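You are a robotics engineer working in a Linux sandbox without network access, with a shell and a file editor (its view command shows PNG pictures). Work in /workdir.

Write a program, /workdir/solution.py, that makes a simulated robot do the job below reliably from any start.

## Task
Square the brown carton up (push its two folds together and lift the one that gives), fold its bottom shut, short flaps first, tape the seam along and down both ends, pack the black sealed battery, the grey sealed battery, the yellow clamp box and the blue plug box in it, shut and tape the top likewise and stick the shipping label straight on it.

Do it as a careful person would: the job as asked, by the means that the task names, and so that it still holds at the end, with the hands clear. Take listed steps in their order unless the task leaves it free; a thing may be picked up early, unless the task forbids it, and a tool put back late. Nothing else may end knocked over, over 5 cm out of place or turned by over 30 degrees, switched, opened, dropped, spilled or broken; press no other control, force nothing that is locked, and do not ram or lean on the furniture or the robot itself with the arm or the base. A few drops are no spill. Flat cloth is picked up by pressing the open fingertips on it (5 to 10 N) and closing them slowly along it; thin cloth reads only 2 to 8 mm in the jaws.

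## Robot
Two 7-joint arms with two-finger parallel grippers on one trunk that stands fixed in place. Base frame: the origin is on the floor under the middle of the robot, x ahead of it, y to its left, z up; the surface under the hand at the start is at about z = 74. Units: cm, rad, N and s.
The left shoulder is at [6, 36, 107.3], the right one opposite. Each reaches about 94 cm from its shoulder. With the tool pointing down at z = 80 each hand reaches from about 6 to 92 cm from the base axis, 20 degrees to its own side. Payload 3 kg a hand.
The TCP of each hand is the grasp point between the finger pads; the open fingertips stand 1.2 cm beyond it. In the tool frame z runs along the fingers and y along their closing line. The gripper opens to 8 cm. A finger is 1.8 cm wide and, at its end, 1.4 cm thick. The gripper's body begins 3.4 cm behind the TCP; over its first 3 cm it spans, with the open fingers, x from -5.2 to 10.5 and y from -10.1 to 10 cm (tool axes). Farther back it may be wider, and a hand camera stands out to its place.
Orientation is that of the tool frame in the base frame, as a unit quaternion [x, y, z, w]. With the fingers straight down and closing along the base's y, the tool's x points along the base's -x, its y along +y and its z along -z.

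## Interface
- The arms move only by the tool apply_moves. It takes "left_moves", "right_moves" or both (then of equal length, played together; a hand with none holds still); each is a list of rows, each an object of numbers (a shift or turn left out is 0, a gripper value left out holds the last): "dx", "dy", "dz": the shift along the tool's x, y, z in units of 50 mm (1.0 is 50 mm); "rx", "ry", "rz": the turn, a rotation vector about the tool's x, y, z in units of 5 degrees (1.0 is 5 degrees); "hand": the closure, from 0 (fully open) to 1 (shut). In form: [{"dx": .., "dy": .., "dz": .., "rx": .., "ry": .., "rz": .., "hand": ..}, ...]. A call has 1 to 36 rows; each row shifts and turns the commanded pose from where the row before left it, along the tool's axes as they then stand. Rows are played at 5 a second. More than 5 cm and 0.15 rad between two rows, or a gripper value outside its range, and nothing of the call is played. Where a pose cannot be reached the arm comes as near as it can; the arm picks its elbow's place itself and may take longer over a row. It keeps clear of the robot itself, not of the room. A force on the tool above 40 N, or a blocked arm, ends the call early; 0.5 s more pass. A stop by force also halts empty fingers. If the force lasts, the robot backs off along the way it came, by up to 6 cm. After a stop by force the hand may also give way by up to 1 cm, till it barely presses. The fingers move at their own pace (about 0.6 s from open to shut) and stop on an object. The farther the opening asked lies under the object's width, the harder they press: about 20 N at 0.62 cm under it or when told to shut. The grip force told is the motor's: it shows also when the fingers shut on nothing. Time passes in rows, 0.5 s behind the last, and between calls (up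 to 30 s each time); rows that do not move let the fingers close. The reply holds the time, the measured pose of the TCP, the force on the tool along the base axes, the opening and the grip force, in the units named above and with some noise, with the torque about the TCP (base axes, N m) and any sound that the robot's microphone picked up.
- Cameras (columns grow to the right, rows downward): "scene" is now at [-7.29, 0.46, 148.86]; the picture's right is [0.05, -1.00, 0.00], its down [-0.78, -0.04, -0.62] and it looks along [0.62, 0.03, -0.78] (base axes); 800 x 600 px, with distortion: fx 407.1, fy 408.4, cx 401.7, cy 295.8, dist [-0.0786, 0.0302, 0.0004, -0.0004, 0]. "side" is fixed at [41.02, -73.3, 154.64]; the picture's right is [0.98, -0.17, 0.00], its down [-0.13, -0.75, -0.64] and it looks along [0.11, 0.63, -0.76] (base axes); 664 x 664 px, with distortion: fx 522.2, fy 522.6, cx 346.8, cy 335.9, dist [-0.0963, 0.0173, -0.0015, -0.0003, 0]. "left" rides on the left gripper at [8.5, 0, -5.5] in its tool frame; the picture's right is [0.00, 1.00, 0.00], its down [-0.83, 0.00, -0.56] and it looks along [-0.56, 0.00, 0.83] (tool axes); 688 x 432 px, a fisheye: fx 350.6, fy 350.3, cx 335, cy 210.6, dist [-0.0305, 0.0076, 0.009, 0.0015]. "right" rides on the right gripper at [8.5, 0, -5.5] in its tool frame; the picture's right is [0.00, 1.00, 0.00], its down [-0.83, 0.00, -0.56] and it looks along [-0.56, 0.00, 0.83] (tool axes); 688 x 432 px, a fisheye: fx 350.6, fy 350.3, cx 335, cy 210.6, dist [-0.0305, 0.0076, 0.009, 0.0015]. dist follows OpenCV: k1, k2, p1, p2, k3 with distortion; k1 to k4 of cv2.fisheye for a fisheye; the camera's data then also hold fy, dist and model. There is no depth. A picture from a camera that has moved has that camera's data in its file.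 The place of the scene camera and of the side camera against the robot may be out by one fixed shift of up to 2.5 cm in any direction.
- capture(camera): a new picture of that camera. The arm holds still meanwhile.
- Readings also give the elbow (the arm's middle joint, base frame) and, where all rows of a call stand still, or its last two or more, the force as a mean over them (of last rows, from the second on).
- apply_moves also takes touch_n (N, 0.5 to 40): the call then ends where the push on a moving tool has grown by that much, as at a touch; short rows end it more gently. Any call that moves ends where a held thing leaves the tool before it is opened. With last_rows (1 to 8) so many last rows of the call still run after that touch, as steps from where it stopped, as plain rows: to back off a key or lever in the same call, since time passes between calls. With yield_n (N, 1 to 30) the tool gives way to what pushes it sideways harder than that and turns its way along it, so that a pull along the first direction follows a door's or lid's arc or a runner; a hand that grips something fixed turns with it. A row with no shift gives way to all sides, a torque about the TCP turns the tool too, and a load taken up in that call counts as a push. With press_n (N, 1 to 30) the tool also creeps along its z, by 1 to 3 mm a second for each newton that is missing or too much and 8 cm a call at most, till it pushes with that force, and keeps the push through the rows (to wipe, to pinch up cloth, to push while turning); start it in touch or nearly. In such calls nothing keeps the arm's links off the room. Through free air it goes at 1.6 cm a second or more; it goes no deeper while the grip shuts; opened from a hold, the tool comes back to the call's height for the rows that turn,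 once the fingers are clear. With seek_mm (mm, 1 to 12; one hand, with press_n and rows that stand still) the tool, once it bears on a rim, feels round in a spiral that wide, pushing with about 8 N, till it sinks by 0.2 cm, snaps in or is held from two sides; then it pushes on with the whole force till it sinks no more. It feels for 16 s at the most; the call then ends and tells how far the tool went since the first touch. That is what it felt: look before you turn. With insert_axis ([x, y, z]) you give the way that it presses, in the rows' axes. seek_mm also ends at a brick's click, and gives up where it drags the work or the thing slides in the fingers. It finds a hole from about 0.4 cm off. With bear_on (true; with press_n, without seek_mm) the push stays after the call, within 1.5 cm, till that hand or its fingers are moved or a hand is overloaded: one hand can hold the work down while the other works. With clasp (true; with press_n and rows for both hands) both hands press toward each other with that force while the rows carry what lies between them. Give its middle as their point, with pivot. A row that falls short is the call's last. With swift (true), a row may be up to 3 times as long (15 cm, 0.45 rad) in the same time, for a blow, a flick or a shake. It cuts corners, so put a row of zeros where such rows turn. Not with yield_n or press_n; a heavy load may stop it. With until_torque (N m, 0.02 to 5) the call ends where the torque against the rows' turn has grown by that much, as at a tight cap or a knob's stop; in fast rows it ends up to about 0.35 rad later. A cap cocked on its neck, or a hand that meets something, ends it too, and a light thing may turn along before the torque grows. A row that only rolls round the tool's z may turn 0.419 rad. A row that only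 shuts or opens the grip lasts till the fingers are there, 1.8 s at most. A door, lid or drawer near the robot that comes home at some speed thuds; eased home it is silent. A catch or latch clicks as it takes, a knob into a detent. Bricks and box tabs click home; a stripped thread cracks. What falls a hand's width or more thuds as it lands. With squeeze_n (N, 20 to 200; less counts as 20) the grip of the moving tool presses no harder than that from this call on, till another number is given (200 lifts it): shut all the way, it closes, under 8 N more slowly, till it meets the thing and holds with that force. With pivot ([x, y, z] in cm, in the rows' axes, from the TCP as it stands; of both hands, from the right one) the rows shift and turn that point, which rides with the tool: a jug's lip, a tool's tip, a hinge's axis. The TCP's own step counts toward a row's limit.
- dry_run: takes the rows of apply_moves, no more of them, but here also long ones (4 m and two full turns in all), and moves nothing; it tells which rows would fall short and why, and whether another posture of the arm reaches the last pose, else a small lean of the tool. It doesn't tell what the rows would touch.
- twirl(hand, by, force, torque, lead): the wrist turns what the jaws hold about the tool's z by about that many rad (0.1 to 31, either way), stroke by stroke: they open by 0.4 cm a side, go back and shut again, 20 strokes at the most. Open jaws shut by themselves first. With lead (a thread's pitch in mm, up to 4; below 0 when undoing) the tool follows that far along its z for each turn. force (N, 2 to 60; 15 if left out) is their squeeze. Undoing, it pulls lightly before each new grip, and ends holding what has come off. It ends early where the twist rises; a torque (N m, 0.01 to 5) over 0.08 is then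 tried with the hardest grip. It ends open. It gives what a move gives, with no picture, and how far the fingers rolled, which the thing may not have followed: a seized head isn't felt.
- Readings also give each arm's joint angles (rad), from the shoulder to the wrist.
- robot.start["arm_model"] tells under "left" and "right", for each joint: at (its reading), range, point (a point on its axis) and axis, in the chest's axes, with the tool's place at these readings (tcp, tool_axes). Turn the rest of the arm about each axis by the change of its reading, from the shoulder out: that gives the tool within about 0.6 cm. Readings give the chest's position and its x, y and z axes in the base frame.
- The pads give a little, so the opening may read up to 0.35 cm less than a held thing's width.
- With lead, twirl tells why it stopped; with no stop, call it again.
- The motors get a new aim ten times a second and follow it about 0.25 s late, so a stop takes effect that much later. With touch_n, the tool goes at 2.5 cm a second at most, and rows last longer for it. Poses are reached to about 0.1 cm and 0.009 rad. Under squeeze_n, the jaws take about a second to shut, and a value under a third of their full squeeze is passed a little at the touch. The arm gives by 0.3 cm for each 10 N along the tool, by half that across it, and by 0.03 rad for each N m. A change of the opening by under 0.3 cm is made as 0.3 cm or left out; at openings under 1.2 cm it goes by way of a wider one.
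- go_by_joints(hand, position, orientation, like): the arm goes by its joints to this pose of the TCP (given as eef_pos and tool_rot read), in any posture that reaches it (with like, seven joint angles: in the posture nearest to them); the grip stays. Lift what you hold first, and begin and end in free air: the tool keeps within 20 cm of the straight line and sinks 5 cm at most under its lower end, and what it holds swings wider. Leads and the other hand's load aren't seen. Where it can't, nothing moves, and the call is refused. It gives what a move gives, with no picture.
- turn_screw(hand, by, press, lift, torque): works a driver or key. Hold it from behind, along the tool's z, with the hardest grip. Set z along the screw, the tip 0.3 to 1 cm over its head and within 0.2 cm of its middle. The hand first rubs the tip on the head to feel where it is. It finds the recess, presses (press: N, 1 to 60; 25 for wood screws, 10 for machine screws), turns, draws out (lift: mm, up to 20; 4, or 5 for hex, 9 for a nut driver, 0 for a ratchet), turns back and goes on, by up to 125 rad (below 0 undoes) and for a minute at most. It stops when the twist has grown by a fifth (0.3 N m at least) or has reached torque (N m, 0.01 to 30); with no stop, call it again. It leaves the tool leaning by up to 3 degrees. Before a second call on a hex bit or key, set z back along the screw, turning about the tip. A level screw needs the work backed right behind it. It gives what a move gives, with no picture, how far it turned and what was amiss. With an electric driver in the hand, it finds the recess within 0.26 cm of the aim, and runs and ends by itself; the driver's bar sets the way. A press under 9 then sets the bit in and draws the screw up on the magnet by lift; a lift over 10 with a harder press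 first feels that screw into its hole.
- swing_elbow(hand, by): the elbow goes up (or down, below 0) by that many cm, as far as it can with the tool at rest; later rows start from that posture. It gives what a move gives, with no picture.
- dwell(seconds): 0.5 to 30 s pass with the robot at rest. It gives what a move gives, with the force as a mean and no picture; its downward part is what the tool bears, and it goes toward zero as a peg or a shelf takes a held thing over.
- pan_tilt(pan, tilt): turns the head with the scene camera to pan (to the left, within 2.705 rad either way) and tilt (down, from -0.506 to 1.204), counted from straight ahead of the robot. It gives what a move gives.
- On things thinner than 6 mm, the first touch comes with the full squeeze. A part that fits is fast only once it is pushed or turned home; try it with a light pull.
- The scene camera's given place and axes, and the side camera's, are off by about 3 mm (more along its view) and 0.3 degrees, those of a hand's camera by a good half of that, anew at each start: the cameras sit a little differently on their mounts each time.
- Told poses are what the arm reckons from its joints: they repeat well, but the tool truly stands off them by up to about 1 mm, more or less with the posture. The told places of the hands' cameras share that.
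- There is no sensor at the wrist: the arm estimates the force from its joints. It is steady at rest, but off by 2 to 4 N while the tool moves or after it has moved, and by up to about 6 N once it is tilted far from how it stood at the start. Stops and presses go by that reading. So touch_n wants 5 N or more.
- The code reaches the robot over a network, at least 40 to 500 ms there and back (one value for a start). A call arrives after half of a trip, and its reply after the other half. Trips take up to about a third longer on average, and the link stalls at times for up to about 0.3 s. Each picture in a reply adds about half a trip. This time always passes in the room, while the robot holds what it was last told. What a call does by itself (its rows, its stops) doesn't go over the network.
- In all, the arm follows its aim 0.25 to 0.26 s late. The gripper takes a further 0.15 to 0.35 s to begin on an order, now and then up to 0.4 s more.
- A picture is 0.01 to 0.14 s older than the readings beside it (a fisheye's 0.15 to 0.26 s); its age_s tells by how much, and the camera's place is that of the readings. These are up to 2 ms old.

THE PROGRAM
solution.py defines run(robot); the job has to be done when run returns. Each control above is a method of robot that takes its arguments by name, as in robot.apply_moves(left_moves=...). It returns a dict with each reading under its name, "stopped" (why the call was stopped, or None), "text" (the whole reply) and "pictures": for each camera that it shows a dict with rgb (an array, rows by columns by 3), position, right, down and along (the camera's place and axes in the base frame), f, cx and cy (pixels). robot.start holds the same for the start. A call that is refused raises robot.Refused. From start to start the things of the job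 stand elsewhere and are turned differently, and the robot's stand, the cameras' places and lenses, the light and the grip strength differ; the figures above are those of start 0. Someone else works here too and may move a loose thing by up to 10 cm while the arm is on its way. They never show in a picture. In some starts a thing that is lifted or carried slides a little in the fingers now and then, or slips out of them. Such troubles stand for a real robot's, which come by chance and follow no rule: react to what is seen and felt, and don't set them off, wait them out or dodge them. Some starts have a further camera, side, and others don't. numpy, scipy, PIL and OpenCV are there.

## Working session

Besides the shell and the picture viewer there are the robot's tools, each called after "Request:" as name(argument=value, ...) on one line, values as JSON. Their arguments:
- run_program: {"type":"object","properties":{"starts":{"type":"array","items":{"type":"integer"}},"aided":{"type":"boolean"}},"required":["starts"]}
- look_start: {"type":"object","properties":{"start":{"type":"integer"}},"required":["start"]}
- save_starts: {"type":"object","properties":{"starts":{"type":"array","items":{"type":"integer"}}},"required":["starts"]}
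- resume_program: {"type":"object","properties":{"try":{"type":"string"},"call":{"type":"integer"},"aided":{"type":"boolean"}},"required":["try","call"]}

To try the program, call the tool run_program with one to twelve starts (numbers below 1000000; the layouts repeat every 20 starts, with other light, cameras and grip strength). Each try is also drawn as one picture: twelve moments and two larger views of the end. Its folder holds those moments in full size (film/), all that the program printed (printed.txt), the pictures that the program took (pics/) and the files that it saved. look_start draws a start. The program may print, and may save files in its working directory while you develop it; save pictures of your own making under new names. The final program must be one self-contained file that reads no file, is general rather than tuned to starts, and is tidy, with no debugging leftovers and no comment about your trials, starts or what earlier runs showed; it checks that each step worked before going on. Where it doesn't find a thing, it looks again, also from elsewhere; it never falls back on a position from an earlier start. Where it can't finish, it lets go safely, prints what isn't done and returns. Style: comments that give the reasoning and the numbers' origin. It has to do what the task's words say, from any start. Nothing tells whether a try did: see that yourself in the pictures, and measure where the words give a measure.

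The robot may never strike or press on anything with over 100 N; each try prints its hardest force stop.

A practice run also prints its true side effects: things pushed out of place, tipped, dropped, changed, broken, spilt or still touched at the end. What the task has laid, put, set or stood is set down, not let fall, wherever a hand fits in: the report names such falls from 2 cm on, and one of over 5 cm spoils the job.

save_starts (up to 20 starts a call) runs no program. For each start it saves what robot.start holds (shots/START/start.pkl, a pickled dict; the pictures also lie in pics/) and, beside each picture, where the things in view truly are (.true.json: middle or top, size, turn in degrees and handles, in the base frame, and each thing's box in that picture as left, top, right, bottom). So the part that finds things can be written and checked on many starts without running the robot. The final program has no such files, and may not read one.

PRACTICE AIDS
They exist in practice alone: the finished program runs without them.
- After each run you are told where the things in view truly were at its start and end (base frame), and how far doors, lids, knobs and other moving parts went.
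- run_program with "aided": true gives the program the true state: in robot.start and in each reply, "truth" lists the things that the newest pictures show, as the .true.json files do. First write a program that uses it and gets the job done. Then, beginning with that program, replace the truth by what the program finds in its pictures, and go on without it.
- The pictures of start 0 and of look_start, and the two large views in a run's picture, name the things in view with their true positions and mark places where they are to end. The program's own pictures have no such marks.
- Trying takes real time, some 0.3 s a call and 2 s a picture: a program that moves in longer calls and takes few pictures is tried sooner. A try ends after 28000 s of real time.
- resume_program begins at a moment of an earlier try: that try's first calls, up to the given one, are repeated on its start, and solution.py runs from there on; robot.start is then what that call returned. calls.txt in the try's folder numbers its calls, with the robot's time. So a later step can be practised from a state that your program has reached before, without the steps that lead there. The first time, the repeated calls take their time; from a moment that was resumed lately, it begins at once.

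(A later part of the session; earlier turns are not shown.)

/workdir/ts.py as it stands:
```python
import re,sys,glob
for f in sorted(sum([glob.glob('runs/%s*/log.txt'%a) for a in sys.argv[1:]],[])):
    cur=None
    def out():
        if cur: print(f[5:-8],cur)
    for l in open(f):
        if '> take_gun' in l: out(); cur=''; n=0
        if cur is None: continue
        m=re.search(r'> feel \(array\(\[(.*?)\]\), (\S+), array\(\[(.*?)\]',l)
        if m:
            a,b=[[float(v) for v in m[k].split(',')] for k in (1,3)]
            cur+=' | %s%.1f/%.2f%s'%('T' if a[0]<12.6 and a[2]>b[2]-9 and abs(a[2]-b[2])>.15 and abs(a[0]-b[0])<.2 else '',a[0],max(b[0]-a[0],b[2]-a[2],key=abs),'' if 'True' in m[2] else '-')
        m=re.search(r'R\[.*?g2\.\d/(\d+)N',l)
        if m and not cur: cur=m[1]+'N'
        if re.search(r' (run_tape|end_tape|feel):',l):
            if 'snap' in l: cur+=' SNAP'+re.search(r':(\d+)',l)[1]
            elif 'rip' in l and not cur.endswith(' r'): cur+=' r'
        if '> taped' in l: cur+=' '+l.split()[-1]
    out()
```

```bash
cd /workdir && sed -n 1,420p p3_job.py
```

```text
# ------------------------------------------------------------------------------ room on the table
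# A solid is a box (origin, axes, low corner, high corner); what moves among them is a cloud of points.

def solid(place, low, high, lean=0):
    return place.origin, place.axes @ rot(Y, lean), V(*low), V(*high)


def cloud(*boxes):
    """Points no more than 1.5 cm apart that fill these boxes."""
    return np.concatenate([np.stack(np.meshgrid(*[np.linspace(a, b, math.ceil((b - a) / 1.5) + 1)
                                                  for a, b in zip(low, high)]), -1).reshape(-1, 3)
                           for low, high in boxes])


def clearance(points, solids):
    least = 99.0
    for origin, axes, low, high in solids:
        local = (points - origin) @ axes
        out = np.maximum(low - local, local - high)
        least = min(least, (np.linalg.norm(np.maximum(out, 0), axis=1) + np.minimum(out.max(1), 0)).min())
    return least


def corners(solids):
    return np.concatenate([origin + block(low, high).reshape(-1, 3) @ axes.T for origin, axes, low, high in solids])


def hand_cloud(pose, gap):
    """Fingers, their roots, the body, the camera with its bracket, and the wrist."""
    half = gap / 2
    return pose[0] + cloud(((-0.9, half, -2.1), (0.9, half + 1.4, 1.2)), ((-0.9, -half - 1.4, -2.1), (0.9, -half, 1.2)),
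                           ((-1, -half - 2.6, -3.4), (1, half + 2.6, -2.1)), ((-2, -10.3, -8), (2, 10.3, -3.4)),
                           ((-5.2, -1.5, -8.5), (10.7, 1.5, -5)), ((-4.4, -4.4, -18), (4.4, 4.4, -11))) @ pose[1].T


# What the carton and the hands fill while it is squared and stood up (in the flat's frame),
# and while it is folded, taped and turned over (in the standing carton's).
SQUARING_ROOM = cloud(((-25, -14, 0), (29.5, 14, 1)), ((29, -11, 4), (35, 11, 10)), ((35, -3, 5), (38, 3, 10)),
                      ((-31, -10, 2), (-25, 10, 8)))
WORKING_ROOM = cloud(((-15, -13, 0), (15, 13, 7)), ((-11, -24, 3), (11, 24, 7)), ((13, -3, 4), (17, 3, 10)),
                     ((17, -3, 10), (25.5, 3, 21)))
FLAT_CLOUD = cloud(((-12, -13.7, 0.5), (29.1, 13.7, 0.5)))
SHOULDER = V(6, 36, 107.3)          # of the left arm, which handles the goods
EASY_REACH = 71                     # 9 cm under the arm's reach with the fingers down

# How far the left, the right, the far and the near flap are folded in.
UPRIGHT, SHUT = (0, 0, 0, 0), (90, 90, 90, 90)
SPRING_BACK = 32                    # of a flap that has been held bent for some seconds

GRIP_DEPTH = 0.5                    # a shallow grip keeps the hand's body high in the narrow carton
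FLOOR = 2 * BOARD                   # two layers of flaps
# The goods stand side by side across the carton. The hand is nearly as wide as the carton is long,
# so each is set down near the middle and shoved toward an end by the shut fingers, which then
# open as far as there is room. Name, end, the hand's lean, and that opening (None: no shove).
PACKING = (('yellow clamp box', 1, 8, OPEN), ('blue plug box', -1, 18, OPEN),
           ('black sealed battery', -1, 18, 0), ('grey sealed battery', 1, 0, None))
PACK_Y = -2.65                      # the hand's camera and its other side both clear the long walls

# The gun's handle, its head, and its roll as three boxes.
GUN_PARTS = (((-15.4, -3.1, 0), (-1.6, -0.6, 4.5)), ((8, -6.3, 0), (15.4, 0, 5.8)),
             *(((HUB[0] - a, HUB[1] - b, 0), (HUB[0] + a, HUB[1] + b, 5.8)) for a, b in ((5, 2.1), (3.8, 3.8), (2.1, 5))))
GUN_GRIP = V(-2.85, -1.83, 2.95)    # on the handle, with one finger against the roll
GUN_SLANT = rot(Y, -10)             # of the tool, so that it is the finger's end that bears on the roll
ROLLER = V(-17.05, -3.15, 0)        # the gun's roller in the axes of a tool without that slant
ROLLER_RADIUS = 1.3
# The gun's lean, offset, tip and yaw (see Job.roller). Its frame stands out nearly as far as its roller,
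# so on the walls it is turned a little away from them.
ON_FAR_WALL, ON_TOP, ON_NEAR_WALL = (2, 0, 0, -4), (8, 0, 0, 0), (65, 0, 0, 3)
LABEL_AT = V(0, -4.2, 0)            # on one long flap, half a centimetre from the edge


class Job:
    def __init__(self, robot):
        self.robot, self.arms = robot, Arms(robot)
        self.shift = V(0, 0, 0)     # how far the scene camera stands off its told place
        self.edges = self.flat = self.gun = self.label = self.leaflet = None
        self.items = {}             # the goods that are still on the table
        self.start = self.station = None        # where the flat is squared, and where the carton is worked on
        self.box, self.crease, self.flaps = None, ON_FLAPS, UPRIGHT
        self.filled = math.inf      # the area that the goods in the carton covered at the last look
        self.opened = 0.0           # the angle of the lying carton's short walls
        self.home = None            # where the tape gun lay before it was taken
        self.askew = 0.0            # by how much the tape gun has turned in the jaws
        self.free = HANDS           # the hands that hold no flap
        self.put_back = {}          # for a hand that carries something, how to set that down

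    # -------------------------------------------------------------------------- after trouble

    def let_go(self):
        """Sets down what the hands carry and takes them out of the way, an empty hand first."""
        arms, failures = self.arms, (Trouble, self.robot.Refused)
        arms.settle(*HANDS)
        self.free = HANDS
        for hand in sorted(HANDS, key=lambda hand: hand in self.put_back):
            put_back = self.put_back.pop(hand, None)
            with contextlib.suppress(*failures):
                if put_back and arms.gap(hand) > 1.5:
                    put_back()
            with contextlib.suppress(*failures):
                arms.jaws(min(OPEN, arms.gap(hand) + 2.5), hand)
                arms.one(hand, backed(arms.aim[hand], 6), step=2, may_stop=True)
                self.park([hand])

    def attempt(self, step, look_again, times=3):
        """Runs a step; after trouble the hands let go, and it starts over from a fresh look."""
        for _ in range(times - 1):
            try:
                return step()
            except (Trouble, self.robot.Refused):
                self.let_go()
                look_again()
        return step()

    # -------------------------------------------------------------------------- looking

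    def view(self, camera):
        data = self.arms.take(self.robot.capture(camera=camera))['pictures'][camera]
        if camera == 'scene':
            return View(data, self.shift)
        return View(data, hand=(self.arms.pose(camera)[1], self.arms.gap(camera)))

    def park(self, hands=None):
        """High and wide, where the arms hide nothing from the scene camera and have room to unwind."""
        poses = {hand: (V(42, 42 * SIDE[hand], TABLE + 36), rolled(hand, 45)) for hand in hands or self.free}
        self.arms.travel(36, OPEN, may_stop=True, **poses)
        for hand, pose in poses.items():
            self.arms.unwind(hand, pose)

    def watch(self, middle):
        """Pictures from both sides, 45 degrees from above, with the fingers 8 cm over the tallest flap.

        The scene camera stands in for a hand that is busy.
        """
        between = V(min(middle[0], 58) - 8, np.clip(middle[1], -8, 14), TABLE + 44)
        self.arms.travel(34, OPEN, may_stop=True, **{hand: look_pose(between + 27 * SIDE[hand] * Y, middle, SIDE[hand] * Y)
                                                     for hand in self.free})
        return [self.view(hand if hand in self.free else 'scene') for hand in HANDS]

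    def look_around(self):
        """Pictures from one place after another, for as long as the caller wants more."""
        self.park()
        yield self.view('scene')
        ahead = [(hand, look_pose(V(45, y, TABLE + 46), V(60, y, TABLE), -X))
                 for hand, y in (('left', 30), ('right', -28), ('left', 5), ('left', 55), ('right', -52))]
        behind = [(hand, look_pose(V(67, 5 + 17 * side, TABLE + 44), V(67, 5, TABLE), side * Y)) for hand, side in SIDE.items()]
        for hand, pose in (behind if self.box else []) + ahead:
            if hand in self.free:
                self.arms.travel(34, may_stop=True, **{hand: pose})
                yield self.view(hand)
                self.park()

    def find(self, name, search, first=None, least=0.55):
        """Searches the first picture and, if the thing doesn't fit well there, further ones."""
        best, best_fit = None, 0.0
        for view in itertools.chain([first] if first else [], self.look_around()):
            found, fit = search(view)
            if fit >= least:
                return found
            if fit > best_fit:
                best, best_fit = found, fit
        if best_fit < 0.7 * least:
            raise Trouble('the %s was not found' % name)
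        return best

    def tools(self, gun=True):
        """The label's feeder and the tape gun, as solids."""
        return [solid(self.label, (-5.7, -5.9, 0), (8.3, 5.9, LABEL_HIGH))] + [solid(self.gun, *part) for part in GUN_PARTS if gun]

    def fixtures(self, gun=True):
        """The things that have to stay where they are."""
        return self.tools(gun) + [solid(self.leaflet, (0, -21, 0), (12, 21, 31), lean=30.6)]

    def goods(self, but=None):
        return [solid(item.place, -V(*item.size) * (0.5, 0.5, 0), V(*item.size) * (0.5, 0.5, 1) + TERMINALS * Z)
                for name, item in self.items.items() if name != but]

    def find_item(self, name, first=None):
        def search(view):
            within = on_table(self.edges, 1) & (np.linalg.norm(PLAN - SHOULDER[:2], axis=2) < 97)
            if 'right' not in self.free:                    # that arm is in the picture, and it is grey and black too
                within &= PLAN[..., 1] > self.box.y - 12
            if self.box:
                within &= ~hidden_by(view, self.box.point(block((-LONG, -SHORT, 0), (LONG, SHORT, self.crease))), 1)
            for thing in self.tools():
                within &= ~hidden_by(view, corners([thing]), 1)
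            return search_item(view, name, within)

        self.items[name] = self.find(name, search, first, 0.5)

    def find_gun(self, first=None):
        self.gun = self.find('tape gun', lambda view: search_gun(view, on_table(self.edges)), first)

    def find_flat(self, first=None):
        self.flat = self.find('carton', lambda view: search_flat(view, on_table(self.edges, -8)), first, 0.4)

    def see_flat(self):
        for _ in range(2):
            views = self.watch(self.flat.point(FLAT.mean((0, 1))))
            place, fit = match(views, 'brown', FLAT, [(self.flat.x, self.flat.y, self.flat.yaw)], (3, 3, 8))
            if fit > 0.5:
                self.flat = place
                return
            self.find_flat()
        raise Trouble('the flat carton was not seen clearly')

    def see_tube(self):
        """Updates the place of the lying carton and the angle of its short walls."""
        for _ in range(2):
            views, near = self.watch(self.flat.point(6 * Z)), (self.flat.x, self.flat.y, self.flat.yaw)
            rough = max((climb(lambda p: overlap(views, 'brown', tube(p)), (*near, angle), (2, 2, 6, 10), 2)
                         for angle in (10, 30, 55, 90)), key=lambda found: found[1])[0]
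            numbers, fit = refine(views, 'brown', tube, rough, (2, 2, 8, 10))
            self.flat, self.opened = Place(*numbers[:3]), numbers[3]
            if fit > 0.4:
                return
        raise Trouble('the opened carton was not seen clearly')

    def see_box(self, flaps=None):
        """Updates the place of the standing carton and how far its flaps are folded in, from a guess at those."""
        def shape(numbers):
            return carton(numbers, self.crease)

        views = self.watch(self.box.point(self.crease * Z))
        start = (self.box.x, self.box.y, self.box.yaw, 0, *(flaps or self.flaps))
        rough = climb(lambda p: overlap(views, 'brown', shape(p)), start, (2, 2, 6, 0, 0, 0, 0, 0), 2)[0]
        numbers, fit = refine(views, 'brown', shape, rough, (2, 2, 8, 3, 12, 12, 12, 12), (2, 1.2, 0.8, 0.5, 0.35))
        if fit < 0.45:
            raise Trouble('the carton does not stand as it should')
        self.box, self.flaps = Place(*numbers[:3]), tuple(numbers[4:])

    def survey(self):
        self.arms.take(self.robot.pan_tilt(pan=0.0, tilt=0.9))
        self.park()
        scene = self.view('scene')
        self.edges = self.find('table', lambda view: (table_edges(view), float(table_edges(view) is not None)), scene)
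        self.find_flat(scene)
        rough = self.flat
        self.see_flat()
        # The hands' cameras stand where they are told to, so the carton shows the scene camera's shift.
        faces = self.flat.point(FLAT)
        shift, fit = refine([scene], 'brown', lambda p: faces - p, self.flat.origin - rough.origin, (3, 3, 3),
                            (3, 2, 1, 0.6, 0.4))
        if fit > 0.4 and np.linalg.norm(shift) < 4:
            self.shift, scene.eye = shift, scene.eye + shift
            self.edges = table_edges(scene) or self.edges
        self.find_gun(scene)
        self.label = self.find('label', lambda view: search_label(view, on_table(self.edges, 1)), scene)
        leaflet, fit = search_leaflet(scene, self.edges)
        # If the card isn't made out, the hands keep off the strip at the table's back where it could stand.
        self.leaflet = leaflet if fit > 0.3 else Place(self.edges[1] - 30, 0, 0)
        for name in GOODS:
            self.find_item(name, scene)

    def see_table(self):
        """After trouble with the lying carton, the goods may have been pushed too."""
        self.see_lying()
        self.park()
        scene = self.view('scene')
        for name in GOODS:
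            self.find_item(name, scene)

    # -------------------------------------------------------------------------- handling the goods

    def choose_grip(self, name):
        """The grip from above with the least slant that is in reach and clear of everything else."""
        item, ways = self.items[name], []
        middle = item.place.point((item.size[2] - GRIP_DEPTH) * Z)
        outward = np.sign(item.place.local(middle + middle - SHOULDER)[:2] + 1e-9)
        others = self.fixtures() + self.goods(but=name)
        for pitch, lean, end in itertools.product((0, 16, 30, -16), (0, 12), (1, -1)):
            axes = item.place.axes @ rot(Y, -pitch * outward[0]) @ rot(X, lean * outward[1]) @ frame(-Z, end * X)
            roll = swing_and_roll('left', axes)[1]
            room = clearance(hand_cloud((middle, axes), item.size[1] + 2.4), others)
            if -60 < roll < 165 and room > -0.3:
                ways.append((abs(pitch) + 2 * lean + abs(roll - 45) / 20 + 40 * max(0, 1 - room), (middle, axes)))
        for _, grip in sorted(ways, key=lambda way: way[0]):
            if self.arms.reaches('left', way_over('left', self.arms.aim['left'], backed(grip, 11), 16) + [grip]):
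                return grip
        raise Trouble('the %s cannot be reached' % name)

    def still_there(self, name):
        """Looks with the left hand's camera; if the item has gone, finds it anew."""
        view, before = self.view('left'), self.items[name].place
        item, fit = see_item([view], name, [(before.x, before.y, before.yaw)])
        if fit < 0.55:
            self.find_item(name, view)
            return False
        item.place = Place(item.place.x, item.place.y, before.yaw + wrap(item.place.yaw - before.yaw, 180))
        self.items[name] = item
        return item.place.apart(before) < 2.5 and abs(item.place.yaw - before.yaw) < 15

    def holds(self, item):
        return abs(self.arms.gap('left') - item.size[1]) < 0.7

    def still_holds(self, item):
        """After a stop: fingers that have lost the item need a moment to close."""
        self.arms.wait(1)
        return self.holds(item)

    def pick(self, name):
        """Takes an item with the left hand and lifts it; returns the grip in the item's own frame."""
        arms = self.arms
        for _ in range(8):
            grip, before = self.choose_grip(name), self.items[name].place
            arms.travel(self.carrying_height(), OPEN, left=backed(grip, 11))
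            if not self.still_there(name):
                continue
            item = self.items[name]
            local = V(0, 0, item.size[2] - GRIP_DEPTH), before.axes.T @ grip[1]
            grip, opening = item.place(*local), min(OPEN, item.size[1] + 2.4)
            arms.go(left=backed(grip, 4.5), gap=opening)
            if not arms.go(left=grip, step=0.5, touch_n=12):
                arms.jaws(0, 'left', squeeze_n=60 if 'battery' in name else 20)         # the boxes are thin card
                self.put_back['left'] = lambda: self.set_down(item, local, item.place)
                if self.holds(item) and not arms.go(left=shifted(grip, 8 * Z), step=2, may_stop=True) and self.holds(item):
                    return local
                del self.put_back['left']
            arms.jaws(opening, 'left')
            arms.go(left=backed(grip, 11))
        raise Trouble('the %s could not be picked up' % name)

    def carrying_height(self):
        """Of the TCP, so that an item passes over the other goods or over the carton's open flaps."""
        return 14 if self.box is None else 27

    def carry(self, item, goal):
        """Returns whether the item is still in the fingers there."""
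        arms = self.arms
        stopped = arms.go(left=way_over('left', arms.aim['left'], goal, self.carrying_height()), step=3.5, may_stop=True)
        if stopped and self.still_holds(item):
            raise Trouble('the %s could not be carried to its place' % item.name)
        if stopped or not self.holds(item):
            self.put_back.pop('left', None)
            return False
        return True

    def set_down(self, item, local, place):
        """Returns whether the item arrived. It may have slid in the fingers, so the table is felt for."""
        grip = place(*local)
        if not self.carry(item, shifted(grip, 6.5 * Z)):
            return False
        self.arms.go(left=grip, step=0.4, touch_n=10)
        if self.arms.pose('left')[0][2] > grip[0][2] + 3 and self.still_holds(item):
            raise Trouble('something is in the way of the %s' % item.name)
        self.arms.jaws(min(OPEN, item.size[1] + 2.4), 'left')
        self.put_back.pop('left', None)
        self.arms.go(left=shifted(grip, 8 * Z))
        item.place = place
        return True

    def kept_free(self, route=()):
        """The cells of the plan that the carton and the hands need."""
        busy = footprint(self.station.point(WORKING_ROOM), 1.5)
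        if self.box is None:
            busy |= footprint(self.start.point(SQUARING_ROOM), 1.5)
            busy |= footprint(self.start.point(cloud(((-14, -16, 0), (14, 16, 0)))), 1)
        for place in route:
            busy |= footprint(place.point(FLAT), 2)
        return busy

    def free_spots(self, name, busy):
        """Places left of the station, clear of all else, where the open fingers fit round the item."""
        long, wide = self.items[name].size[:2]
        bodies = ~on_table(self.edges, 2)
        for thing in self.fixtures() + self.goods(but=name):
            bodies |= footprint(corners([thing]))
        busy = busy | bodies
        for other in self.items.values():
            if other.name != name:
                busy |= footprint(other.place.point([(0, side * (other.size[1] / 2 + 3.5), 0) for side in (1, -1)]), 1)
        near = (np.linalg.norm(PLAN - SHOULDER[:2], axis=2) < EASY_REACH) & (PLAN[..., 1] > self.station.y + 17)
        near &= PLAN[..., 0] > 32   # nearer than that the elbow is folded to its stop
        spots = []
        for yaw in (0, 90):
            free = near.copy()
            for mask, size in ((busy, (long + 1.5, wide + 1.5)), (bodies, (4, wide + 8))):
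                cells = np.ceil(2 * V(*size)).astype(int)[::1 if yaw == 0 else -1]
                free &= cv2.dilate(mask.astype(np.uint8), np.ones(cells, np.uint8)) == 0
            spots += [Place(x, y, yaw) for x, y in PLAN[::2, ::2][free[::2, ::2]]]
        # Filling up from the corner next to the station leaves the most room for the next one.
        return sorted(spots, key=lambda spot: math.hypot(spot.x - self.station.x - 10, spot.y - self.station.y - 25))

    def set_aside(self, name, local, busy):
        item, others = self.items[name], self.fixtures() + self.goods(but=name)
        tried = []
        for spot in self.free_spots(name, busy):
            for place in (spot, Place(spot.x, spot.y, spot.yaw + 180)):
                grip = place(*local)
                if (not -60 < swing_and_roll('left', grip[1])[1] < 135
                        or any(place.apart(other) < 4 and place.yaw == other.yaw for other in tried)):
                    continue
                tried.append(place)
                way = way_over('left', self.arms.aim['left'], grip, self.carrying_height())
                if clearance(hand_cloud(grip, item.size[1] + 2.4), others) > 0.8 and self.arms.reaches('left', way):
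                    if not self.set_down(item, local, place):
                        self.find_item(name)
                    return
        raise Trouble('there is no room for the %s' % name)

    # -------------------------------------------------------------------------- making room

    def choose_station(self):
        """Both arms work best 52 cm ahead and a little to the left; the fixtures may ask for more."""
        fixtures = self.fixtures()

        def first_clear(places, room):
            rooms = [min(1.0, clearance(place.point(room), fixtures)) for place in places]
            return places[int(np.argmax(rooms))]

        xs = [x for x in (52, 51, 50, 49, 48) if x > self.edges[0] + 14] or [self.edges[0] + 14]
        self.station = first_clear([Place(x, y, 0) for y in range(7, 15) for x in xs], WORKING_ROOM)
        # Squaring takes 32 cm to the left, and beyond that the goods need 17 cm of table.
        first = int(np.clip(self.edges[3] - 49, 5, 13))
        self.start = first_clear([Place(self.station.x, y, -90) for y in range(first, 26)], SQUARING_ROOM)

    def drag_route(self):
        """The flat's way to its start, bowed as little as it takes to pass the fixtures and stay on the table."""
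        fixtures, (front, back, _, _) = self.fixtures(), self.edges
```

```bash
cd /workdir && sed -n 1054,1234p p3_job.py; cat dbg.py
```

```text
    # -------------------------------------------------------------------------- packing

    def put_in(self, item, end, lean, opening):
        arms, (long, wide, high) = self.arms, item.size

        def inside(x, height, lean=0, y=PACK_Y):
            return self.box(V(x, y, height), rot(Y, -lean) @ frame(-Z, Y))

        # As far toward the end as the hand's body (10.3 to each side, 3.4 up) stays 0.4 cm off the wall.
        x = end * (11.6 - 10.3 * cos(lean) + 3.4 * sin(lean))
        down = FLOOR + (high - GRIP_DEPTH) * cos(lean) + wide / 2 * sin(lean)
        above, low = FLOOR + high + TERMINALS + 2, 4.1
        # The item passes the right wall's edge with 1 cm to spare; only then does the camera need room at the left flap.
        entry, passed = long / 2 - 7.5, self.crease + high - GRIP_DEPTH - 0.6
        if not self.carry(item, inside(0, 27, y=entry)):
            return
        if not arms.go(left=[inside(0, passed, y=entry), inside(0, passed - 1, y=-3.2), inside(0, 11, y=-3.2),
                             inside(end * 0.8, above + 1.5)], step=2, may_stop=True):
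            arms.go(left=[inside(x, down + 2, end * lean), inside(x, down - 0.05, end * lean)], step=0.4, turn=3, touch_n=12)
        if arms.pose('left')[0][2] > TABLE + down + 1.6 and self.still_holds(item):
            raise Trouble('the %s does not go into the carton' % item.name)
        del self.put_back['left']
        if not self.holds(item):
            return
        # Opening slowly lets a leaning item settle onto its base.
        arms.go(left=[(*arms.aim['left'], gap) for gap in np.linspace(wide, min(OPEN, wide + (3 if lean else 1)), 4)])
        arms.go(left=[inside(x, above + 0.6, end * lean), inside(-end * 0.9, above)], step=1, turn=5)
        if opening is not None:
            arms.jaws(0, 'left')
            if lean > 10:
                arms.go(left=inside(-end * 0.9, low), step=0.5, touch_n=12)
            else:       # it stands too near the middle for upright fingers to get behind it
                arms.go(left=[inside(-end * 3.1, above - 0.4, -end * 20), inside(-end * 3.1, low + 1.1, -end * 20),
                              inside(-end, low + 0.7)], step=0.5, turn=4, touch_n=15)
            blocked = arms.go(left=inside(end * 1.3, low, -4 if lean > 10 else 0), step=0.5, turn=4, touch_n=20)
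            if opening and not blocked:
                arms.go(left=[(*arms.aim['left'], gap) for gap in np.linspace(0.8, opening, 10)])
                arms.jaws(4, 'left')
        arms.go(left=[inside(0, above), inside(0, 11, y=-3.3), inside(0, 27, y=-3.3)], step=3)

    def count_in(self):
        """Measures the area in the carton where no card shows from above, at the height of the goods' tops.

        If that has grown by a good part of the next item's smallest side, the item is in.
        """
        self.arms.travel(27, OPEN, left=self.box(V(0, 1, 27), frame(-Z, Y)))
        grid = [(x, y, 4.5) for x in np.arange(-11.5, 11.6, 0.5) for y in np.arange(-8, 8.1, 0.5)]
        before, self.filled = self.filled, (1 - self.view('left').share('brown', self.box.point(grid))) * len(grid) / 4
        for name in [name for name, *_ in PACKING if name in self.items][:1]:
            if self.filled - before > 0.4 * GOODS[name][1] * min(GOODS[name][2:]):
                del self.items[name]

    def pack_item(self, name, end, lean, opening):
        for _ in range(5):
            local, item = self.pick(name), self.items[name]
            if abs(local[1][2, 0]) > 0.1:                   # taken at a slant, it would not go in upright
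                self.set_aside(name, local, self.kept_free())
                continue
            self.put_in(item, end, lean, opening)
            self.count_in()
            if name not in self.items:
                return
            self.find_item(name)
        raise Trouble('the %s could not be packed' % name)

    def pack(self):
        """The right hand holds its flap out of the way, and the carton with it, while the left one packs.

        It needs 52 degrees to keep clear of the left hand. A flap that springs back from there by more
        than about 15 degrees slowly tips the empty carton, so it is first bent well beyond.
        """
        self.spread_flap(72, 52)
        at_rest = self.flaps
        self.see_box((0, -52, 0, 0))
        self.flaps = at_rest
        self.count_in()
        for name, *how in PACKING:
            if name in self.items:
                self.pack_item(name, *how)
        self.release_flap(52)

    # -------------------------------------------------------------------------- labelling

    @staticmethod
    def on_label_end(place, deg, gap, lean, lift=0.0):
        """The inner finger's pad at the label's near end, while that end is bent up by `deg`.

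        The end stands 3.8 cm out over the feeder's lip. The place is that of the label's middle.
        """
        axes = frame(slant(X, lean), -Y)
        across = X * cos(lean) + Z * sin(lean)
        return (*place(V(-1.9 - 3.8 * cos(deg), 0, 3.8 * sin(deg) + lift) + gap / 2 * across + 0.4 * axes[:, 2], axes), gap)

    def take_label(self):
        arms = self.arms
        for _ in range(4):
            arms.travel(24, OPEN, right=look_pose(self.label.point((-9, -3, 30)), self.label.point((0, 0, LABEL_HIGH)), -X - Y))
            view, before = self.view('right'), self.label
            place, fit = see_label([view], [(before.x, before.y, before.yaw)])
            self.label = place if fit > 0.55 else self.find('label', lambda view: search_label(view, on_table(self.edges)), view)
            if fit > 0.55 and place.apart(before) < 3:
                break
        else:
            raise Trouble('the label was not seen clearly')

        def end(deg, gap, lean=27):
            return self.on_label_end(self.label, deg, gap, lean, LABEL_HIGH)

        # One finger lifts the free end while the other hovers over the label; then they close on it.
        # The hand leans less at first, or its body would brush the tape gun.
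        forward, level = self.label.axes[:, 0], end(0, 5.7, 20)
        arms.travel(16, 5.7, right=shifted(level, 4 * Z - 3 * forward))
        arms.go(right=[shifted(level, -3 * forward), shifted(level, 0.1 * forward)], step=1)
        arms.go(right=[shifted(end(*point), 0.1 * forward) for point in ((15, 5.7, 23), (30, 5.7, 27))], step=0.5)
        arms.go(right=[end(*point) for point in ((33, 4.6), (40, 3.2), (50, 2.2), (58, 1.2), (63, 0.3), (63, 0), (63, 0))])
        arms.jaws(0, 'right', squeeze_n=40)
        held = arms.aim['right']
        arms.go(right=[shifted(held, ahead * forward + up * Z) for ahead, up in ((1, 2), (2, 5), (2, 9), (0, 14))], step=1.2)
        bed = cloud(((-1, -3, LABEL_HIGH), (5, 3, LABEL_HIGH)))
        if self.view('right').share('white', self.label.point(bed)) > 0.6:
            raise Trouble('the label is still on its feeder')

    def stick_label(self):
        arms, top = self.arms, self.crease + 1.5 * BOARD
        self.park()
        self.attempt(self.take_label, self.see_box)
        place = Place(*self.box.point(LABEL_AT)[:2], self.box.yaw)

        def hanging(x, high, lean):
            return place(V(x, 0, top + high), frame(slant(X, lean), -Y))

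        # The far end touches first, and the rest is rolled down from it.
        arms.go(right=hanging(1, 13, 40), step=3)
        arms.go(right=[hanging(0, 8, 40), hanging(-2.5, 5.5, 35), hanging(-3.5, 3.3, 27)], step=1)
        arms.go(right=[self.on_label_end(place, *point, top) for point in
                       ((63, 1.5, 24), (63, 3, 19), (60, 4.5, 14), (56, 6, 9), (52, 7.5, 4), (48, 7.5, 0), (42, 7.5, -4))])
        arms.go(right=self.on_label_end(place, 33, 7.5, -4, top), step=0.2)
        # The outer finger presses the label down at its far end, in its middle and at its near end.
        pressing = arms.aim['right']
        for back in (0, 3.8, 7.5):
            spot = shifted(pressing, -back * place.axes[:, 0])
            if back:
                arms.go(right=[shifted(arms.aim['right'], 0.7 * Z), shifted(spot, 0.5 * Z)], step=0.5)
            arms.go(right=shifted(spot, -1.0 * Z), step=0.15, touch_n=10)
        arms.go(right=hanging(0, 14, 0), step=3)
        views = self.watch(self.box.point(top * Z))
        (_, _, yaw), fit = refine(views, 'white', standing(LABEL + top * Z), (place.x, place.y, place.yaw), (2, 2, 15),
                                  (2, 1.2, 0.8, 0.5, 0.35))
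        LOG('# label', yaw - place.yaw, fit)
        if fit < 0.5 or abs(yaw - place.yaw) > 6:
            raise Trouble('the label is not seen to lie flat and straight on the carton')

    # -------------------------------------------------------------------------- the whole

    def steps(self):
        def step(work, look_again):
            return lambda: self.attempt(work, look_again)

        return [('finding the things', self.survey),
                ('squaring the carton up', step(self.square, self.see_table)),
                ('standing it up', self.stand_up),
                ('folding the bottom', self.fold_bottom),
                ('taping the bottom', self.tape),
                ('turning the carton over', self.turn_upright),
                ('packing it', step(self.pack, self.see_box)),
                ('folding the top', self.fold),
                ('taping the top', self.tape),
                ('sticking the label on', self.stick_label)]


def run(robot):
    job = Job(robot)
    steps = job.steps()
    for done, (_, step) in enumerate(steps):
        try:
            step()
        except (Trouble, robot.Refused) as why:
            job.let_go()
            print('Stopped: %s. Not done: %s.' % (why, ', '.join(name for name, _ in steps[done:])))
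            return
    job.park()


# ===== practice-only logging =====
import sys as _sys, json as _json, time as _time, traceback as _tb
_log = open('log.txt', 'w')
def LOG(*a): print(*a, file=_log, flush=True)
_T = {}; _W = ['']
JOINTS = True
_J0 = solid.__code__.co_firstlineno - 6
def _carton():
    o = []
    for n, v in _T.items():
        if n == 'brown carton inside': o.append('B%s/%d' % (v['top'], v['yaw']))
        elif n == 'brown carton' and abs(v['tilt'] - 90) > 1: o.append('C%s/%d/t%d' % (v['centre'], v['yaw'], v['tilt']))
        elif n.endswith('flap') and 1.5 <= abs(v['now']) and abs(v['now'] - 90) > 1.5: o.append('%s=%d' % (''.join(w[:1] if w != 'back' else 'k' for w in n.split()[2:4]), round(v['now'])))
        elif n == 'red tape gun' and any(w in _W[0] for w in ('gun', 'run_tape', 'experi', 'feel')): o.append('G%s/%d/t%d' % (v['centre'], v['yaw'], v['tilt']) if _job[0].arms.gap('right') > 3 else 'Gh%s/%d/t%d' % (np.round((v['centre'] - _job[0].arms.pose('right')[0]) @ _job[0].arms.pose('right')[1] @ GUN_SLANT.T - V(GUN_GRIP[0], 1.83, 0), 1).tolist(), v['yaw'], v['tilt']))
        elif n in GOODS and 'put_in' in _W[0] and v['centre'][1] < 20: o.append('%s%s/%d/t%d' % (n[:3], v['centre'], v['yaw'], v['tilt']))
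        elif n.endswith('left wall'): o.append('w=%d' % v['now'])
    return ' '.join(sorted(o)).replace(', ', ',')
def _where():
    f = _sys._getframe(2)
    while f.f_code.co_name in ('go', 'one', 'travel', 'jaws', 'bear', 'wait', 'take', 'view', 'unwind', '<listcomp>', '<dictcomp>'): f = f.f_back
    return '%s:%d' % (f.f_code.co_name[:10], f.f_lineno - _J0)
_take = Arms.take
_prev = ''
_moved = [HANDS]
_go = Arms.go
def go(self, left=None, right=None, **k):
    _moved[0] = [h for h, w in zip(HANDS, (left, right)) if w is not None]
    try: return _go(self, left, right, **k)
    finally: _moved[0] = HANDS
Arms.go = go
def _logged(self, reply):
    _take(self, reply)
    if reply.get('truth') is not None:
        _T.clear(); _T.update({t['name']: t for t in reply['truth']})
    if reply.get('pictures'):
        LOG('%6.1f %s PIC %s' % (self.now['time_s'], _where(), list(reply['pictures'])))
        with open('pics.jsonl', 'a') as f: f.write(_json.dumps(dict(t=reply.get('time_s'), at=_where(), cam=list(reply['pictures']), truth=reply.get('truth'), gap={h: self.gap(h) for h in HANDS}, state=_dump(_job[0]))) + '\n')
        return reply
    global _prev
    _W[0] = _where(); c = _carton(); c, _prev = ('' if c == _prev else c), c
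    L = self.now; r = lambda v: '[' + ','.join('%.0f' % x for x in v) + ']'; q = lambda v: '[' + ','.join('%.1f' % x for x in v) + ']'
    short = [k[:12] + str(reply[k]) for k in reply if 'out of reach' in k]
    LOG('%6.1f' % L['time_s'], _where(), *['%s%s F%s g%.1f%s' % (h[0].upper(), q(L[h + '_eef_pos']), r(L[h + '_force']), L[h + '_finger_gap'], '/%dN' % L[h + '_finger_force'] if L[h + '_finger_force'] > 5 and L[h + '_finger_gap'] > 1 else '') for h in HANDS if h in _moved[0]], c,
        *(['J' + ''.join(q(L[h + '_joint angles']) for h in HANDS if h in _moved[0])] if JOINTS and {_sys._getframe(k).f_code.co_name for k in (1, 2, 3)} & {'travel', 'unwind', 'run_tape', 'end_tape', 'return_gun'} or short else []), reply.get('heard') or '', ('!! ' + reply['stopped'][11:130].replace('the force on the tool changed by as much as was asked', 'TOUCH').split('; the comm')[0]) if reply.get('stopped') else '', *short)
    return reply
Arms.take = _logged
def _dump(o):
    if isinstance(o, Job): return {k: _dump(v) for k, v in vars(o).items() if k not in ('robot', 'arms', 'put_back')}
    if isinstance(o, Place): return ['#P', float(o.x), float(o.y), float(o.yaw), o.side]
    if isinstance(o, Item): return ['#I', o.name, _dump(o.place), list(o.size)]
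    if isinstance(o, np.ndarray): return ['#A', o.tolist()]
    if isinstance(o, dict): return {k: _dump(v) for k, v in o.items()}
    if isinstance(o, (list, tuple)): return [_dump(v) for v in o]
    return o.item() if isinstance(o, np.generic) else o
def _load(o):
    if isinstance(o, dict): return {k: _load(v) for k, v in o.items()}
    if isinstance(o, list) and o and o[0] == '#P': return Place(*o[1:])
    if isinstance(o, list) and o and o[0] == '#I': return Item(o[1], _load(o[2]), tuple(o[3]))
    if isinstance(o, list) and o and o[0] == '#A': return np.array(o[1])
    if isinstance(o, list): return [_load(v) for v in o]
    return o
def _tr(n):
    t = _T.get(n); return t and '%s %s t%s' % (t.get('centre') or t.get('top'), t['yaw'], t.get('tilt'))
def _wrap(owner, name, show):
    f = getattr(owner, name) if owner else globals()[name]
    def g(*a, **k):
        r = f(*a, **k); LOG('       >', name, show(r, *a)); return r
    setattr(owner, name, g) if owner else globals().__setitem__(name, g)
_wrap(Job, 'see_flat', lambda r, j: (j.flat, _tr('brown carton')))
_wrap(Job, 'count_in', lambda r, j: (round(j.filled), list(j.items)))
_wrap(Job, 'gun_in_hand', lambda r, j: np.round(r, 1))
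_wrap(Job, 'taped', lambda r, j: r)
_lg = Job.let_go
def _let_go(j):
    e = _sys.exc_info()[1]; e and LOG('TROUBLE', repr(e)[:120], [f.name + ':' + str(f.lineno - _J0) for f in _tb.extract_tb(e.__traceback__)][-4:]); _lg(j)
Job.let_go = _let_go
_wrap(Job, 'see_tube', lambda r, j: (j.flat, round(j.opened), _tr('brown carton'), _carton()))
_wrap(Job, 'see_box', lambda r, j, *a: (j.box, np.round(j.flaps), _carton()))
_wrap(Job, 'still_there', lambda r, j, n: (r, n, j.items[n].place, j.items[n].size, _tr(n)))
_wrap(Job, 'find_item', lambda r, j, n, *a: (n, j.items[n].place, j.items[n].size, _tr(n)))
_wrap(Job, 'choose_station', lambda r, j: (j.station, j.start))
_wrap(Job, 'find_gun', lambda r, j, *a: (j.gun, j.gun.side, _tr('red tape gun')))
_wrap(Job, 'take_gun', lambda r, j: (j.gun, _tr('red tape gun')))
_wrap(Job, 'take_label', lambda r, j: (j.label, _tr('shipping label')))
_wrap(Job, 'feel', lambda r, j, *a: (np.round(r[0], 2), r[1], np.round(j.roller_at(), 2)))
_wrap(Job, 'put_in', lambda r, j, i, *a: (i.name, _tr(i.name)))
_wrap(Arms, 'reaches', lambda r, a, h, w: (r, np.round(w[-1][0]), np.round(w[-1][1][:, 2], 1)))
_refine = refine
def refine(*a, **k):
    r = _refine(*a, **k)
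    if _sys._getframe(1).f_code.co_name in ('see_box', 'see_tube', 'survey'): LOG('       > refine', np.round(r[0], 1), 'fit %.2f' % r[1])
    return r
_job = [None]
_steps = Job.steps
def _all_steps(self):
    _job[0] = self
    if RESUME: vars(self).update(_load(RESUME['state']))
    def logged(k, name, step):
        def go():
            LOG('=== STEP', k, name)
            with open('steps.jsonl', 'a') as f: f.write(_json.dumps(dict(step=k, t=self.arms.now['time_s'], state=_dump(self))) + '\n')
            try: step()
            except BaseException as e:
                LOG('FAILED', repr(e), ''.join(_tb.format_tb(e.__traceback__)[-3:]) if not isinstance(e, Trouble) else [f.name + ':' + str(f.lineno) for f in _tb.extract_tb(e.__traceback__)]); raise
        return name, go
    return [logged(k, *s) for k, s in enumerate(_steps(self))][RESUME['step'] if RESUME else 0:LAST + 1]
Job.steps = _all_steps
```

```bash
cd /workdir && ./lx end_tape 1 210 | head -50; ls runs | tail -15
```

```text
runs/110_start116
 389.9 end_tape:992 R[23.7,6.7,102.0] F[-0,1,-4] g2.2/21N ft=-3 
 391.0 feel:918 R[24.2,6.6,101.9] F[-2,2,-4] g2.2/20N Gh[-0.1,-0.1,-0.0]/1/t89 ft=-3 
 392.0 feel:918 R[24.6,6.7,102.0] F[-5,1,-4] g2.2/21N Gh[-0.1,-0.1,-0.1]/1/t89 ft=-3 rip 
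 392.8 feel:918 R[24.9,6.6,102.0] F[-6,2,-3] g2.3/21N Gh[-0.2,-0.2,-0.1]/1/t90 ft=-3 
 393.6 feel:918 R[25.1,6.7,101.9] F[-5,2,-4] g2.3/20N Gh[-0.2,-0.3,-0.1]/0/t90 ft=-3 
 > feel (array([-12.39, 0. , 18.02]), np.False_, array([-12.75, 0.04, 17.78]))
 393.6 gun_in_han:881 PIC ['right']
 > gun_in_hand [2.5 0. ]
 396.2 end_tape:1001 R[25.0,6.7,96.7] F[-4,1,-4] g2.4/20N ft=-3 rip 
 398.8 end_tape:1006 R[29.8,7.4,100.9] F[-5,3,-4] g2.4/20N 
 399.6 end_tape:1006 R[30.0,7.4,101.1] F[-7,3,-2] g2.4/21N 
 400.5 end_tape:1006 R[30.4,7.5,101.3] F[-10,1,-1] g2.4/21N 
 401.3 end_tape:1006 R[30.6,7.5,101.4] F[-8,3,-1] g2.4/20N 
 402.1 end_tape:1006 R[30.8,7.4,101.5] F[-4,2,-3] g2.4/21N 
 403.2 end_tape:1006 R[30.6,7.4,101.7] F[1,3,-5] g2.4/20N 
 405.4 end_tape:1010 R[27.5,4.3,103.3] F[0,2,-5] g2.4/21N 
 407.8 end_tape:1012 R[31.3,-8.2,95.4] F[-2,-1,-4] g2.2/20N ft=-3 snap 
 409.9 run_tape:982 L[49.8,24.9,101.6] F[0,-1,1] g8.0 Gh[-0.2,-0.1,0.5]/-12/t45 ft=-2 
 411.1 return_gun:866 R[37.4,-13.5,92.6] F[1,2,-4] g2.2/21N Gh[-0.1,-0.1,0.5]/-9/t35 
 411.1 gun_in_han:881 PIC ['right']
 > gun_in_hand [-1.3 0. ]
 414.1 return_gun:868 R[48.3,-38.9,86.8] F[0,0,-6] g2.2/20N Gh[-0.1,-0.0,0.6]/57/t11 ft=-2 
 416.9 return_gun:869 R[48.3,-38.8,77.5] F[1,-1,-4] g2.2/20N Gh[-0.2,-0.1,0.1]/35/t2 ft=-2 
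 418.2 return_gun:870 R[48.3,-38.8,77.0] F[1,-0,4] g2.2/20N Gh[-0.2,-0.1,0.1]/35/t0 ft=-2 
 419.4 return_gun:871 L[49.8,25.0,101.6] F[-1,-0,-0] g8.0 R[48.3,-38.8,76.8] F[-0,1,1] g3.6 G[49.8,-35.6,76.9]/35/t0 ft=-2 
 421.2 return_gun:873 R[47.2,-39.4,88.8] F[1,0,-1] g3.6 
 423.9 see_gun:821 R[44.7,-41.1,96.6] F[1,-0,0] g8.0 
 423.9 see_gun:823 PIC ['right']
 427.1 park:127 L[41.7,41.8,109.3] F[1,-0,1] g8.0 R[42.0,-42.0,109.9] F[-1,0,-1] g8.0 ft=-2 
 429.8 watch:137 L[44.9,25.0,114.4] F[2,-2,0] g8.0 R[45.0,-10.1,114.5] F[1,1,-1] g8.0 ft=-2 
 429.8 watch:139 PIC ['left']
 429.8 watch:139 PIC ['right']
 > refine [53.2 7.4 4. 1.2 86.6 84.9 90. 90. ] fit 0.82
 > see_box ((53.2, 7.4, 4.0 deg), array([87., 85., 90., 90.]), 'ft=-2 ')
 433.8 taped:1021 L[69.0,11.5,102.8] F[1,-0,1] g8.0 R[37.4,3.2,102.8] F[-0,0,-0] g8.0 
 433.8 taped:1024 PIC ['left']
 433.8 taped:1024 PIC ['right']
 > taped True
 439.1 park:127 L[42.0,42.0,110.0] F[1,-0,1] g8.0 R[42.1,-42.0,110.0] F[1,0,-1] g8.0 ft=-2 
098_start119
098_start120
098_start130
099_start116
100_start116
101_start116
102_start116
103_start117
104_start116
105_start116
106_start116
107_start116
108_start117
109_start116
110_start116
```

```bash
cd /workdir && python3 ts.py 098 | cut -c1-260; for r in 098_start117 098_start112 098_start120; do echo $r; grep -h "end_tape" runs/$r*/log.txt | grep -v PIC | cut -c1-90 | sed -n 3,9p; done
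```

```text
098_start112 30N | 13.6/0.31 | 12.8/0.81 r | T12.1/0.25 r | -12.5/-0.45 r SNAP999 True
098_start112 30N | 13.5/0.30 r | 12.3/0.84 SNAP949 r | T11.9/0.26 r | -13.2/-0.34 SNAP988 SNAP999 True
098_start114 28N | 13.7/0.16 | 12.8/0.63 r | T12.0/0.31 r | -12.1/-0.42- r SNAP999 True
098_start114 28N | 13.6/0.23 r | 12.6/0.76 SNAP949 r | T11.9/0.29 r | -12.6/-0.41 SNAP988 r SNAP999 True
098_start116 21N | 13.4/0.29 | 11.3/0.84 | 10.7/0.59- | 10.2/0.69-
098_start116 20N | 13.2/0.45 | 11.3/0.95 r | T11.7/0.28 r SNAP966 r | -12.4/-0.21- r SNAP999 False False
098_start116 21N | 13.3/0.27 | 11.1/0.63- | 10.6/0.51- | 10.1/0.61- False
098_start116 21N | 13.3/0.18 | 11.2/0.69 | 10.6/0.54- | 10.1/0.59- False
098_start116 21N | 13.7/0.20 | 11.6/0.44 | 11.0/0.53 | 10.5/0.51-
098_start117 37N | 13.5/0.28 | 12.5/0.83 r | T11.9/0.25 r | -12.4/-0.51 r SNAP993 True
098_start117 38N | 13.5/0.22 r | 12.5/0.72 SNAP949 r | T11.8/0.26 r | -13.2/-0.54 SNAP988 SNAP993 True
098_start119 23N | 13.4/0.28 | 11.5/0.81 r | T11.8/0.22 r | -12.3/-0.34- SNAP999 False False
098_start119 24N | 13.5/0.29 | 11.8/0.82 r | T11.9/0.17 r | -12.9/-0.27 r SNAP999 True
098_start119 23N | 13.6/0.18 r | 11.8/0.70 SNAP949 r | T11.8/0.19 r | -12.3/-0.30- r SNAP993 SNAP999 True
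098_start120 37N | 13.5/0.25 | 12.6/0.85 r | T11.9/0.21 r | -12.3/-0.60 r SNAP993 True
098_start120 36N | 13.3/0.35 r | 12.6/0.84 SNAP949 r | T11.8/0.25 r | -12.9/-0.54 SNAP988 SNAP993 True
098_start130 26N
098_start117
 376.4 end_tape:993 R[29.8,7.1,100.8] F[-5,-0,-0] g2.3/37N  J[-0.3,-0.2,1.1,2.8,2.4,1.3,-0
 377.2 end_tape:993 R[30.2,7.1,101.2] F[-5,-2,1] g2.3/38N  J[-0.3,-0.2,1.1,2.8,2.4,1.3,-0.
 379.2 end_tape:997 R[27.6,4.1,103.2] F[1,-2,-0] g2.2/37N  J[-0.1,-0.5,0.9,2.8,2.2,1.3,0.1
 381.4 end_tape:999 R[31.8,-8.4,95.4] F[-1,-1,-2] g2.2/37N  J[-0.4,-0.6,1.0,2.8,1.4,1.2,0.
 790.9 end_tape:980 R[23.6,6.9,93.7] F[2,-1,-1] g2.2/38N B[51.8,6.9,74.8]/0 w=89 J[0.2,0.1
 795.3 end_tape:988 R[24.9,6.8,88.5] F[-6,-2,-1] g2.2/38N B[51.9,6.8,74.8]/0 w=89 J[0.2,0.
 797.7 end_tape:993 R[29.2,6.9,92.6] F[-5,-2,-1] g2.2/38N  J[0.1,0.3,0.7,2.7,2.3,1.3,-0.7]
098_start112
 404.2 end_tape:993 R[26.3,6.9,100.9] F[-6,-2,-4] g2.2/30N  J[0.3,-0.2,0.6,2.8,2.4,1.3,-0.
 405.0 end_tape:993 R[26.6,6.8,101.3] F[-5,-2,-6] g2.2/30N  J[0.3,-0.2,0.6,2.8,2.4,1.3,-0.
 405.8 end_tape:993 R[27.0,6.8,101.8] F[-4,-2,-6] g2.2/30N  J[0.3,-0.2,0.6,2.8,2.4,1.2,-0.
 406.6 end_tape:993 R[27.2,6.9,102.2] F[-1,-3,-6] g2.2/29N  J[0.3,-0.2,0.6,2.8,2.4,1.3,-0.
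 407.4 end_tape:993 R[27.2,6.9,102.6] F[-1,-4,-6] g2.2/30N  J[0.3,-0.2,0.6,2.8,2.4,1.2,-0.
 408.2 end_tape:993 R[27.0,6.8,103.0] F[-0,-3,-6] g2.2/29N  J[0.3,-0.2,0.6,2.8,2.4,1.2,-0.
 410.5 end_tape:997 R[24.0,3.8,103.2] F[-0,-0,-6] g2.2/30N  J[0.4,-0.5,0.6,2.9,2.2,1.1,0.0
098_start120
 447.3 end_tape:993 R[30.2,7.1,101.0] F[-8,1,1] g2.2/36N B[52.7,6.5,92.1]/-179 ft=-2 w=88 
 449.6 end_tape:997 R[28.0,3.9,103.3] F[-2,1,-2] g2.2/36N  J[-0.0,-0.5,0.8,2.8,2.2,1.3,0.1
 452.0 end_tape:999 R[32.0,-8.5,95.4] F[-3,0,-3] g2.2/36N  J[-0.3,-0.5,0.9,2.8,1.3,1.1,0.1
 908.7 end_tape:980 R[23.7,7.5,93.5] F[-3,0,-3] g2.2/37N B[51.8,7.0,74.8]/-1 w=88 J[-0.1,0
 915.2 end_tape:988 R[25.3,7.5,88.5] F[-9,1,1] g2.2/37N B[51.9,7.0,74.8]/-1 w=88 J[-0.0,0.
 917.8 end_tape:993 R[29.6,7.5,92.6] F[-7,2,-2] g2.2/36N  J[-0.1,0.3,0.9,2.7,2.3,1.2,-0.7]
 920.0 end_tape:997 R[27.5,4.5,94.8] F[-2,2,-3] g2.2/37N  J[-0.2,-0.0,1.0,2.8,2.2,1.2,-0.3
```

```bash
cd /workdir && cat vt.py | head -60; grep -n "still_there" runs/098_start114/log.txt | grep grey | cut -c1-170 | head -9; grep -n "still_ther.* PIC" runs/098_start114/log.txt | head -20; ls runs/098_start114/pics | wc -l
```

```text
exec(open('p1_core.py').read()+open('p2_vision.py').read())
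import json,glob,time,sys
def pic(f):
    d=json.load(open(f[:-4]+'.json')); d['rgb']=cv2.imread(f)[...,::-1].copy(); return d
def hv(f,gap=8):
    d=pic(f); A=np.array([d['right'],d['down'],d['along']]).T@np.array([[0,1,0],[-.8268,0,-.5625],[-.5625,0,.8268]]); return View(d,hand=(A,gap))
def truth(run):
    o={}
    for k,v in json.load(open(run+'/truth.json')).items():
        for t in v or []: o[t['name']]=t
    return o
def draw(view,shapes,k=1):
    im=np.clip(view.rgb*170,0,255).astype(np.uint8)[...,::-1].copy(); im[view.seen<.99]//=2
    if k!=1: im=cv2.resize(im,None,fx=k,fy=k,interpolation=cv2.INTER_CUBIC)
    for f in shapes:
        *w,n=outline(view,f,2.5)
        for u in view.project(on_edges(f,*w)): cv2.circle(im,tuple(np.round((u+.5)*k-.5).astype(int).tolist()),0,(0,255,0),-1)
    return im
def err(p,t,off=0,per=360): return '%5.1f %5.1f %4.0f'%(p.x-t['centre'][0],p.y-t['centre'][1],wrap(p.yaw-t['yaw']-off,per))
RUNS=sorted(glob.glob('runs/050_*'),key=lambda s:int(s.split('start')[1]))
46:       > still_there (np.True_, 'grey sealed battery', (47.3, 30.4, -42.4 deg), (9.7, 2.5, 5.2), '[47.4, 30.7, 76.9] 138.0 t0')
364:       > still_there (False, 'grey sealed battery', (76.0, 28.7, 0.9 deg), (9.7, 2.5, 5.2), '[75.9, 29.0, 76.9] -180.0 t0')
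371:       > still_there (False, 'grey sealed battery', (76.0, 28.6, 0.3 deg), (9.7, 2.5, 5.2), '[75.9, 29.0, 76.9] -180.0 t0')
378:       > still_there (False, 'grey sealed battery', (76.0, 28.7, 0.7 deg), (9.7, 2.5, 5.2), '[75.9, 29.0, 76.9] -180.0 t0')
385:       > still_there (False, 'grey sealed battery', (76.0, 28.7, 1.0 deg), (9.7, 2.5, 5.2), '[75.9, 29.0, 76.9] -180.0 t0')
392:       > still_there (False, 'grey sealed battery', (76.0, 28.7, 1.0 deg), (9.7, 2.5, 5.2), '[75.9, 29.0, 76.9] -180.0 t0')
399:       > still_there (False, 'grey sealed battery', (76.0, 28.7, 0.9 deg), (9.7, 2.5, 5.2), '[75.9, 29.0, 76.9] -180.0 t0')
406:       > still_there (False, 'grey sealed battery', (76.0, 28.7, 0.9 deg), (9.7, 2.5, 5.2), '[75.9, 29.0, 76.9] -180.0 t0')
410:       > still_there (np.True_, 'grey sealed battery', (76.1, 28.6, 0.0 deg), (9.7, 2.5, 5.2), '[75.9, 29.0, 76.9] -180.0 t0')
19:  13.5 still_ther:281 PIC ['left']
32:  34.4 still_ther:281 PIC ['left']
45:  54.6 still_ther:281 PIC ['left']
58:  76.6 still_ther:281 PIC ['left']
293: 565.8 still_ther:281 PIC ['left']
316: 614.3 still_ther:281 PIC ['left']
339: 660.3 still_ther:281 PIC ['left']
360: 699.2 still_ther:281 PIC ['left']
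367: 708.9 still_ther:281 PIC ['left']
374: 718.7 still_ther:281 PIC ['left']
381: 728.8 still_ther:281 PIC ['left']
388: 738.6 still_ther:281 PIC ['left']
395: 748.3 still_ther:281 PIC ['left']
402: 757.8 still_ther:281 PIC ['left']
409: 767.7 still_ther:281 PIC ['left']
164
```

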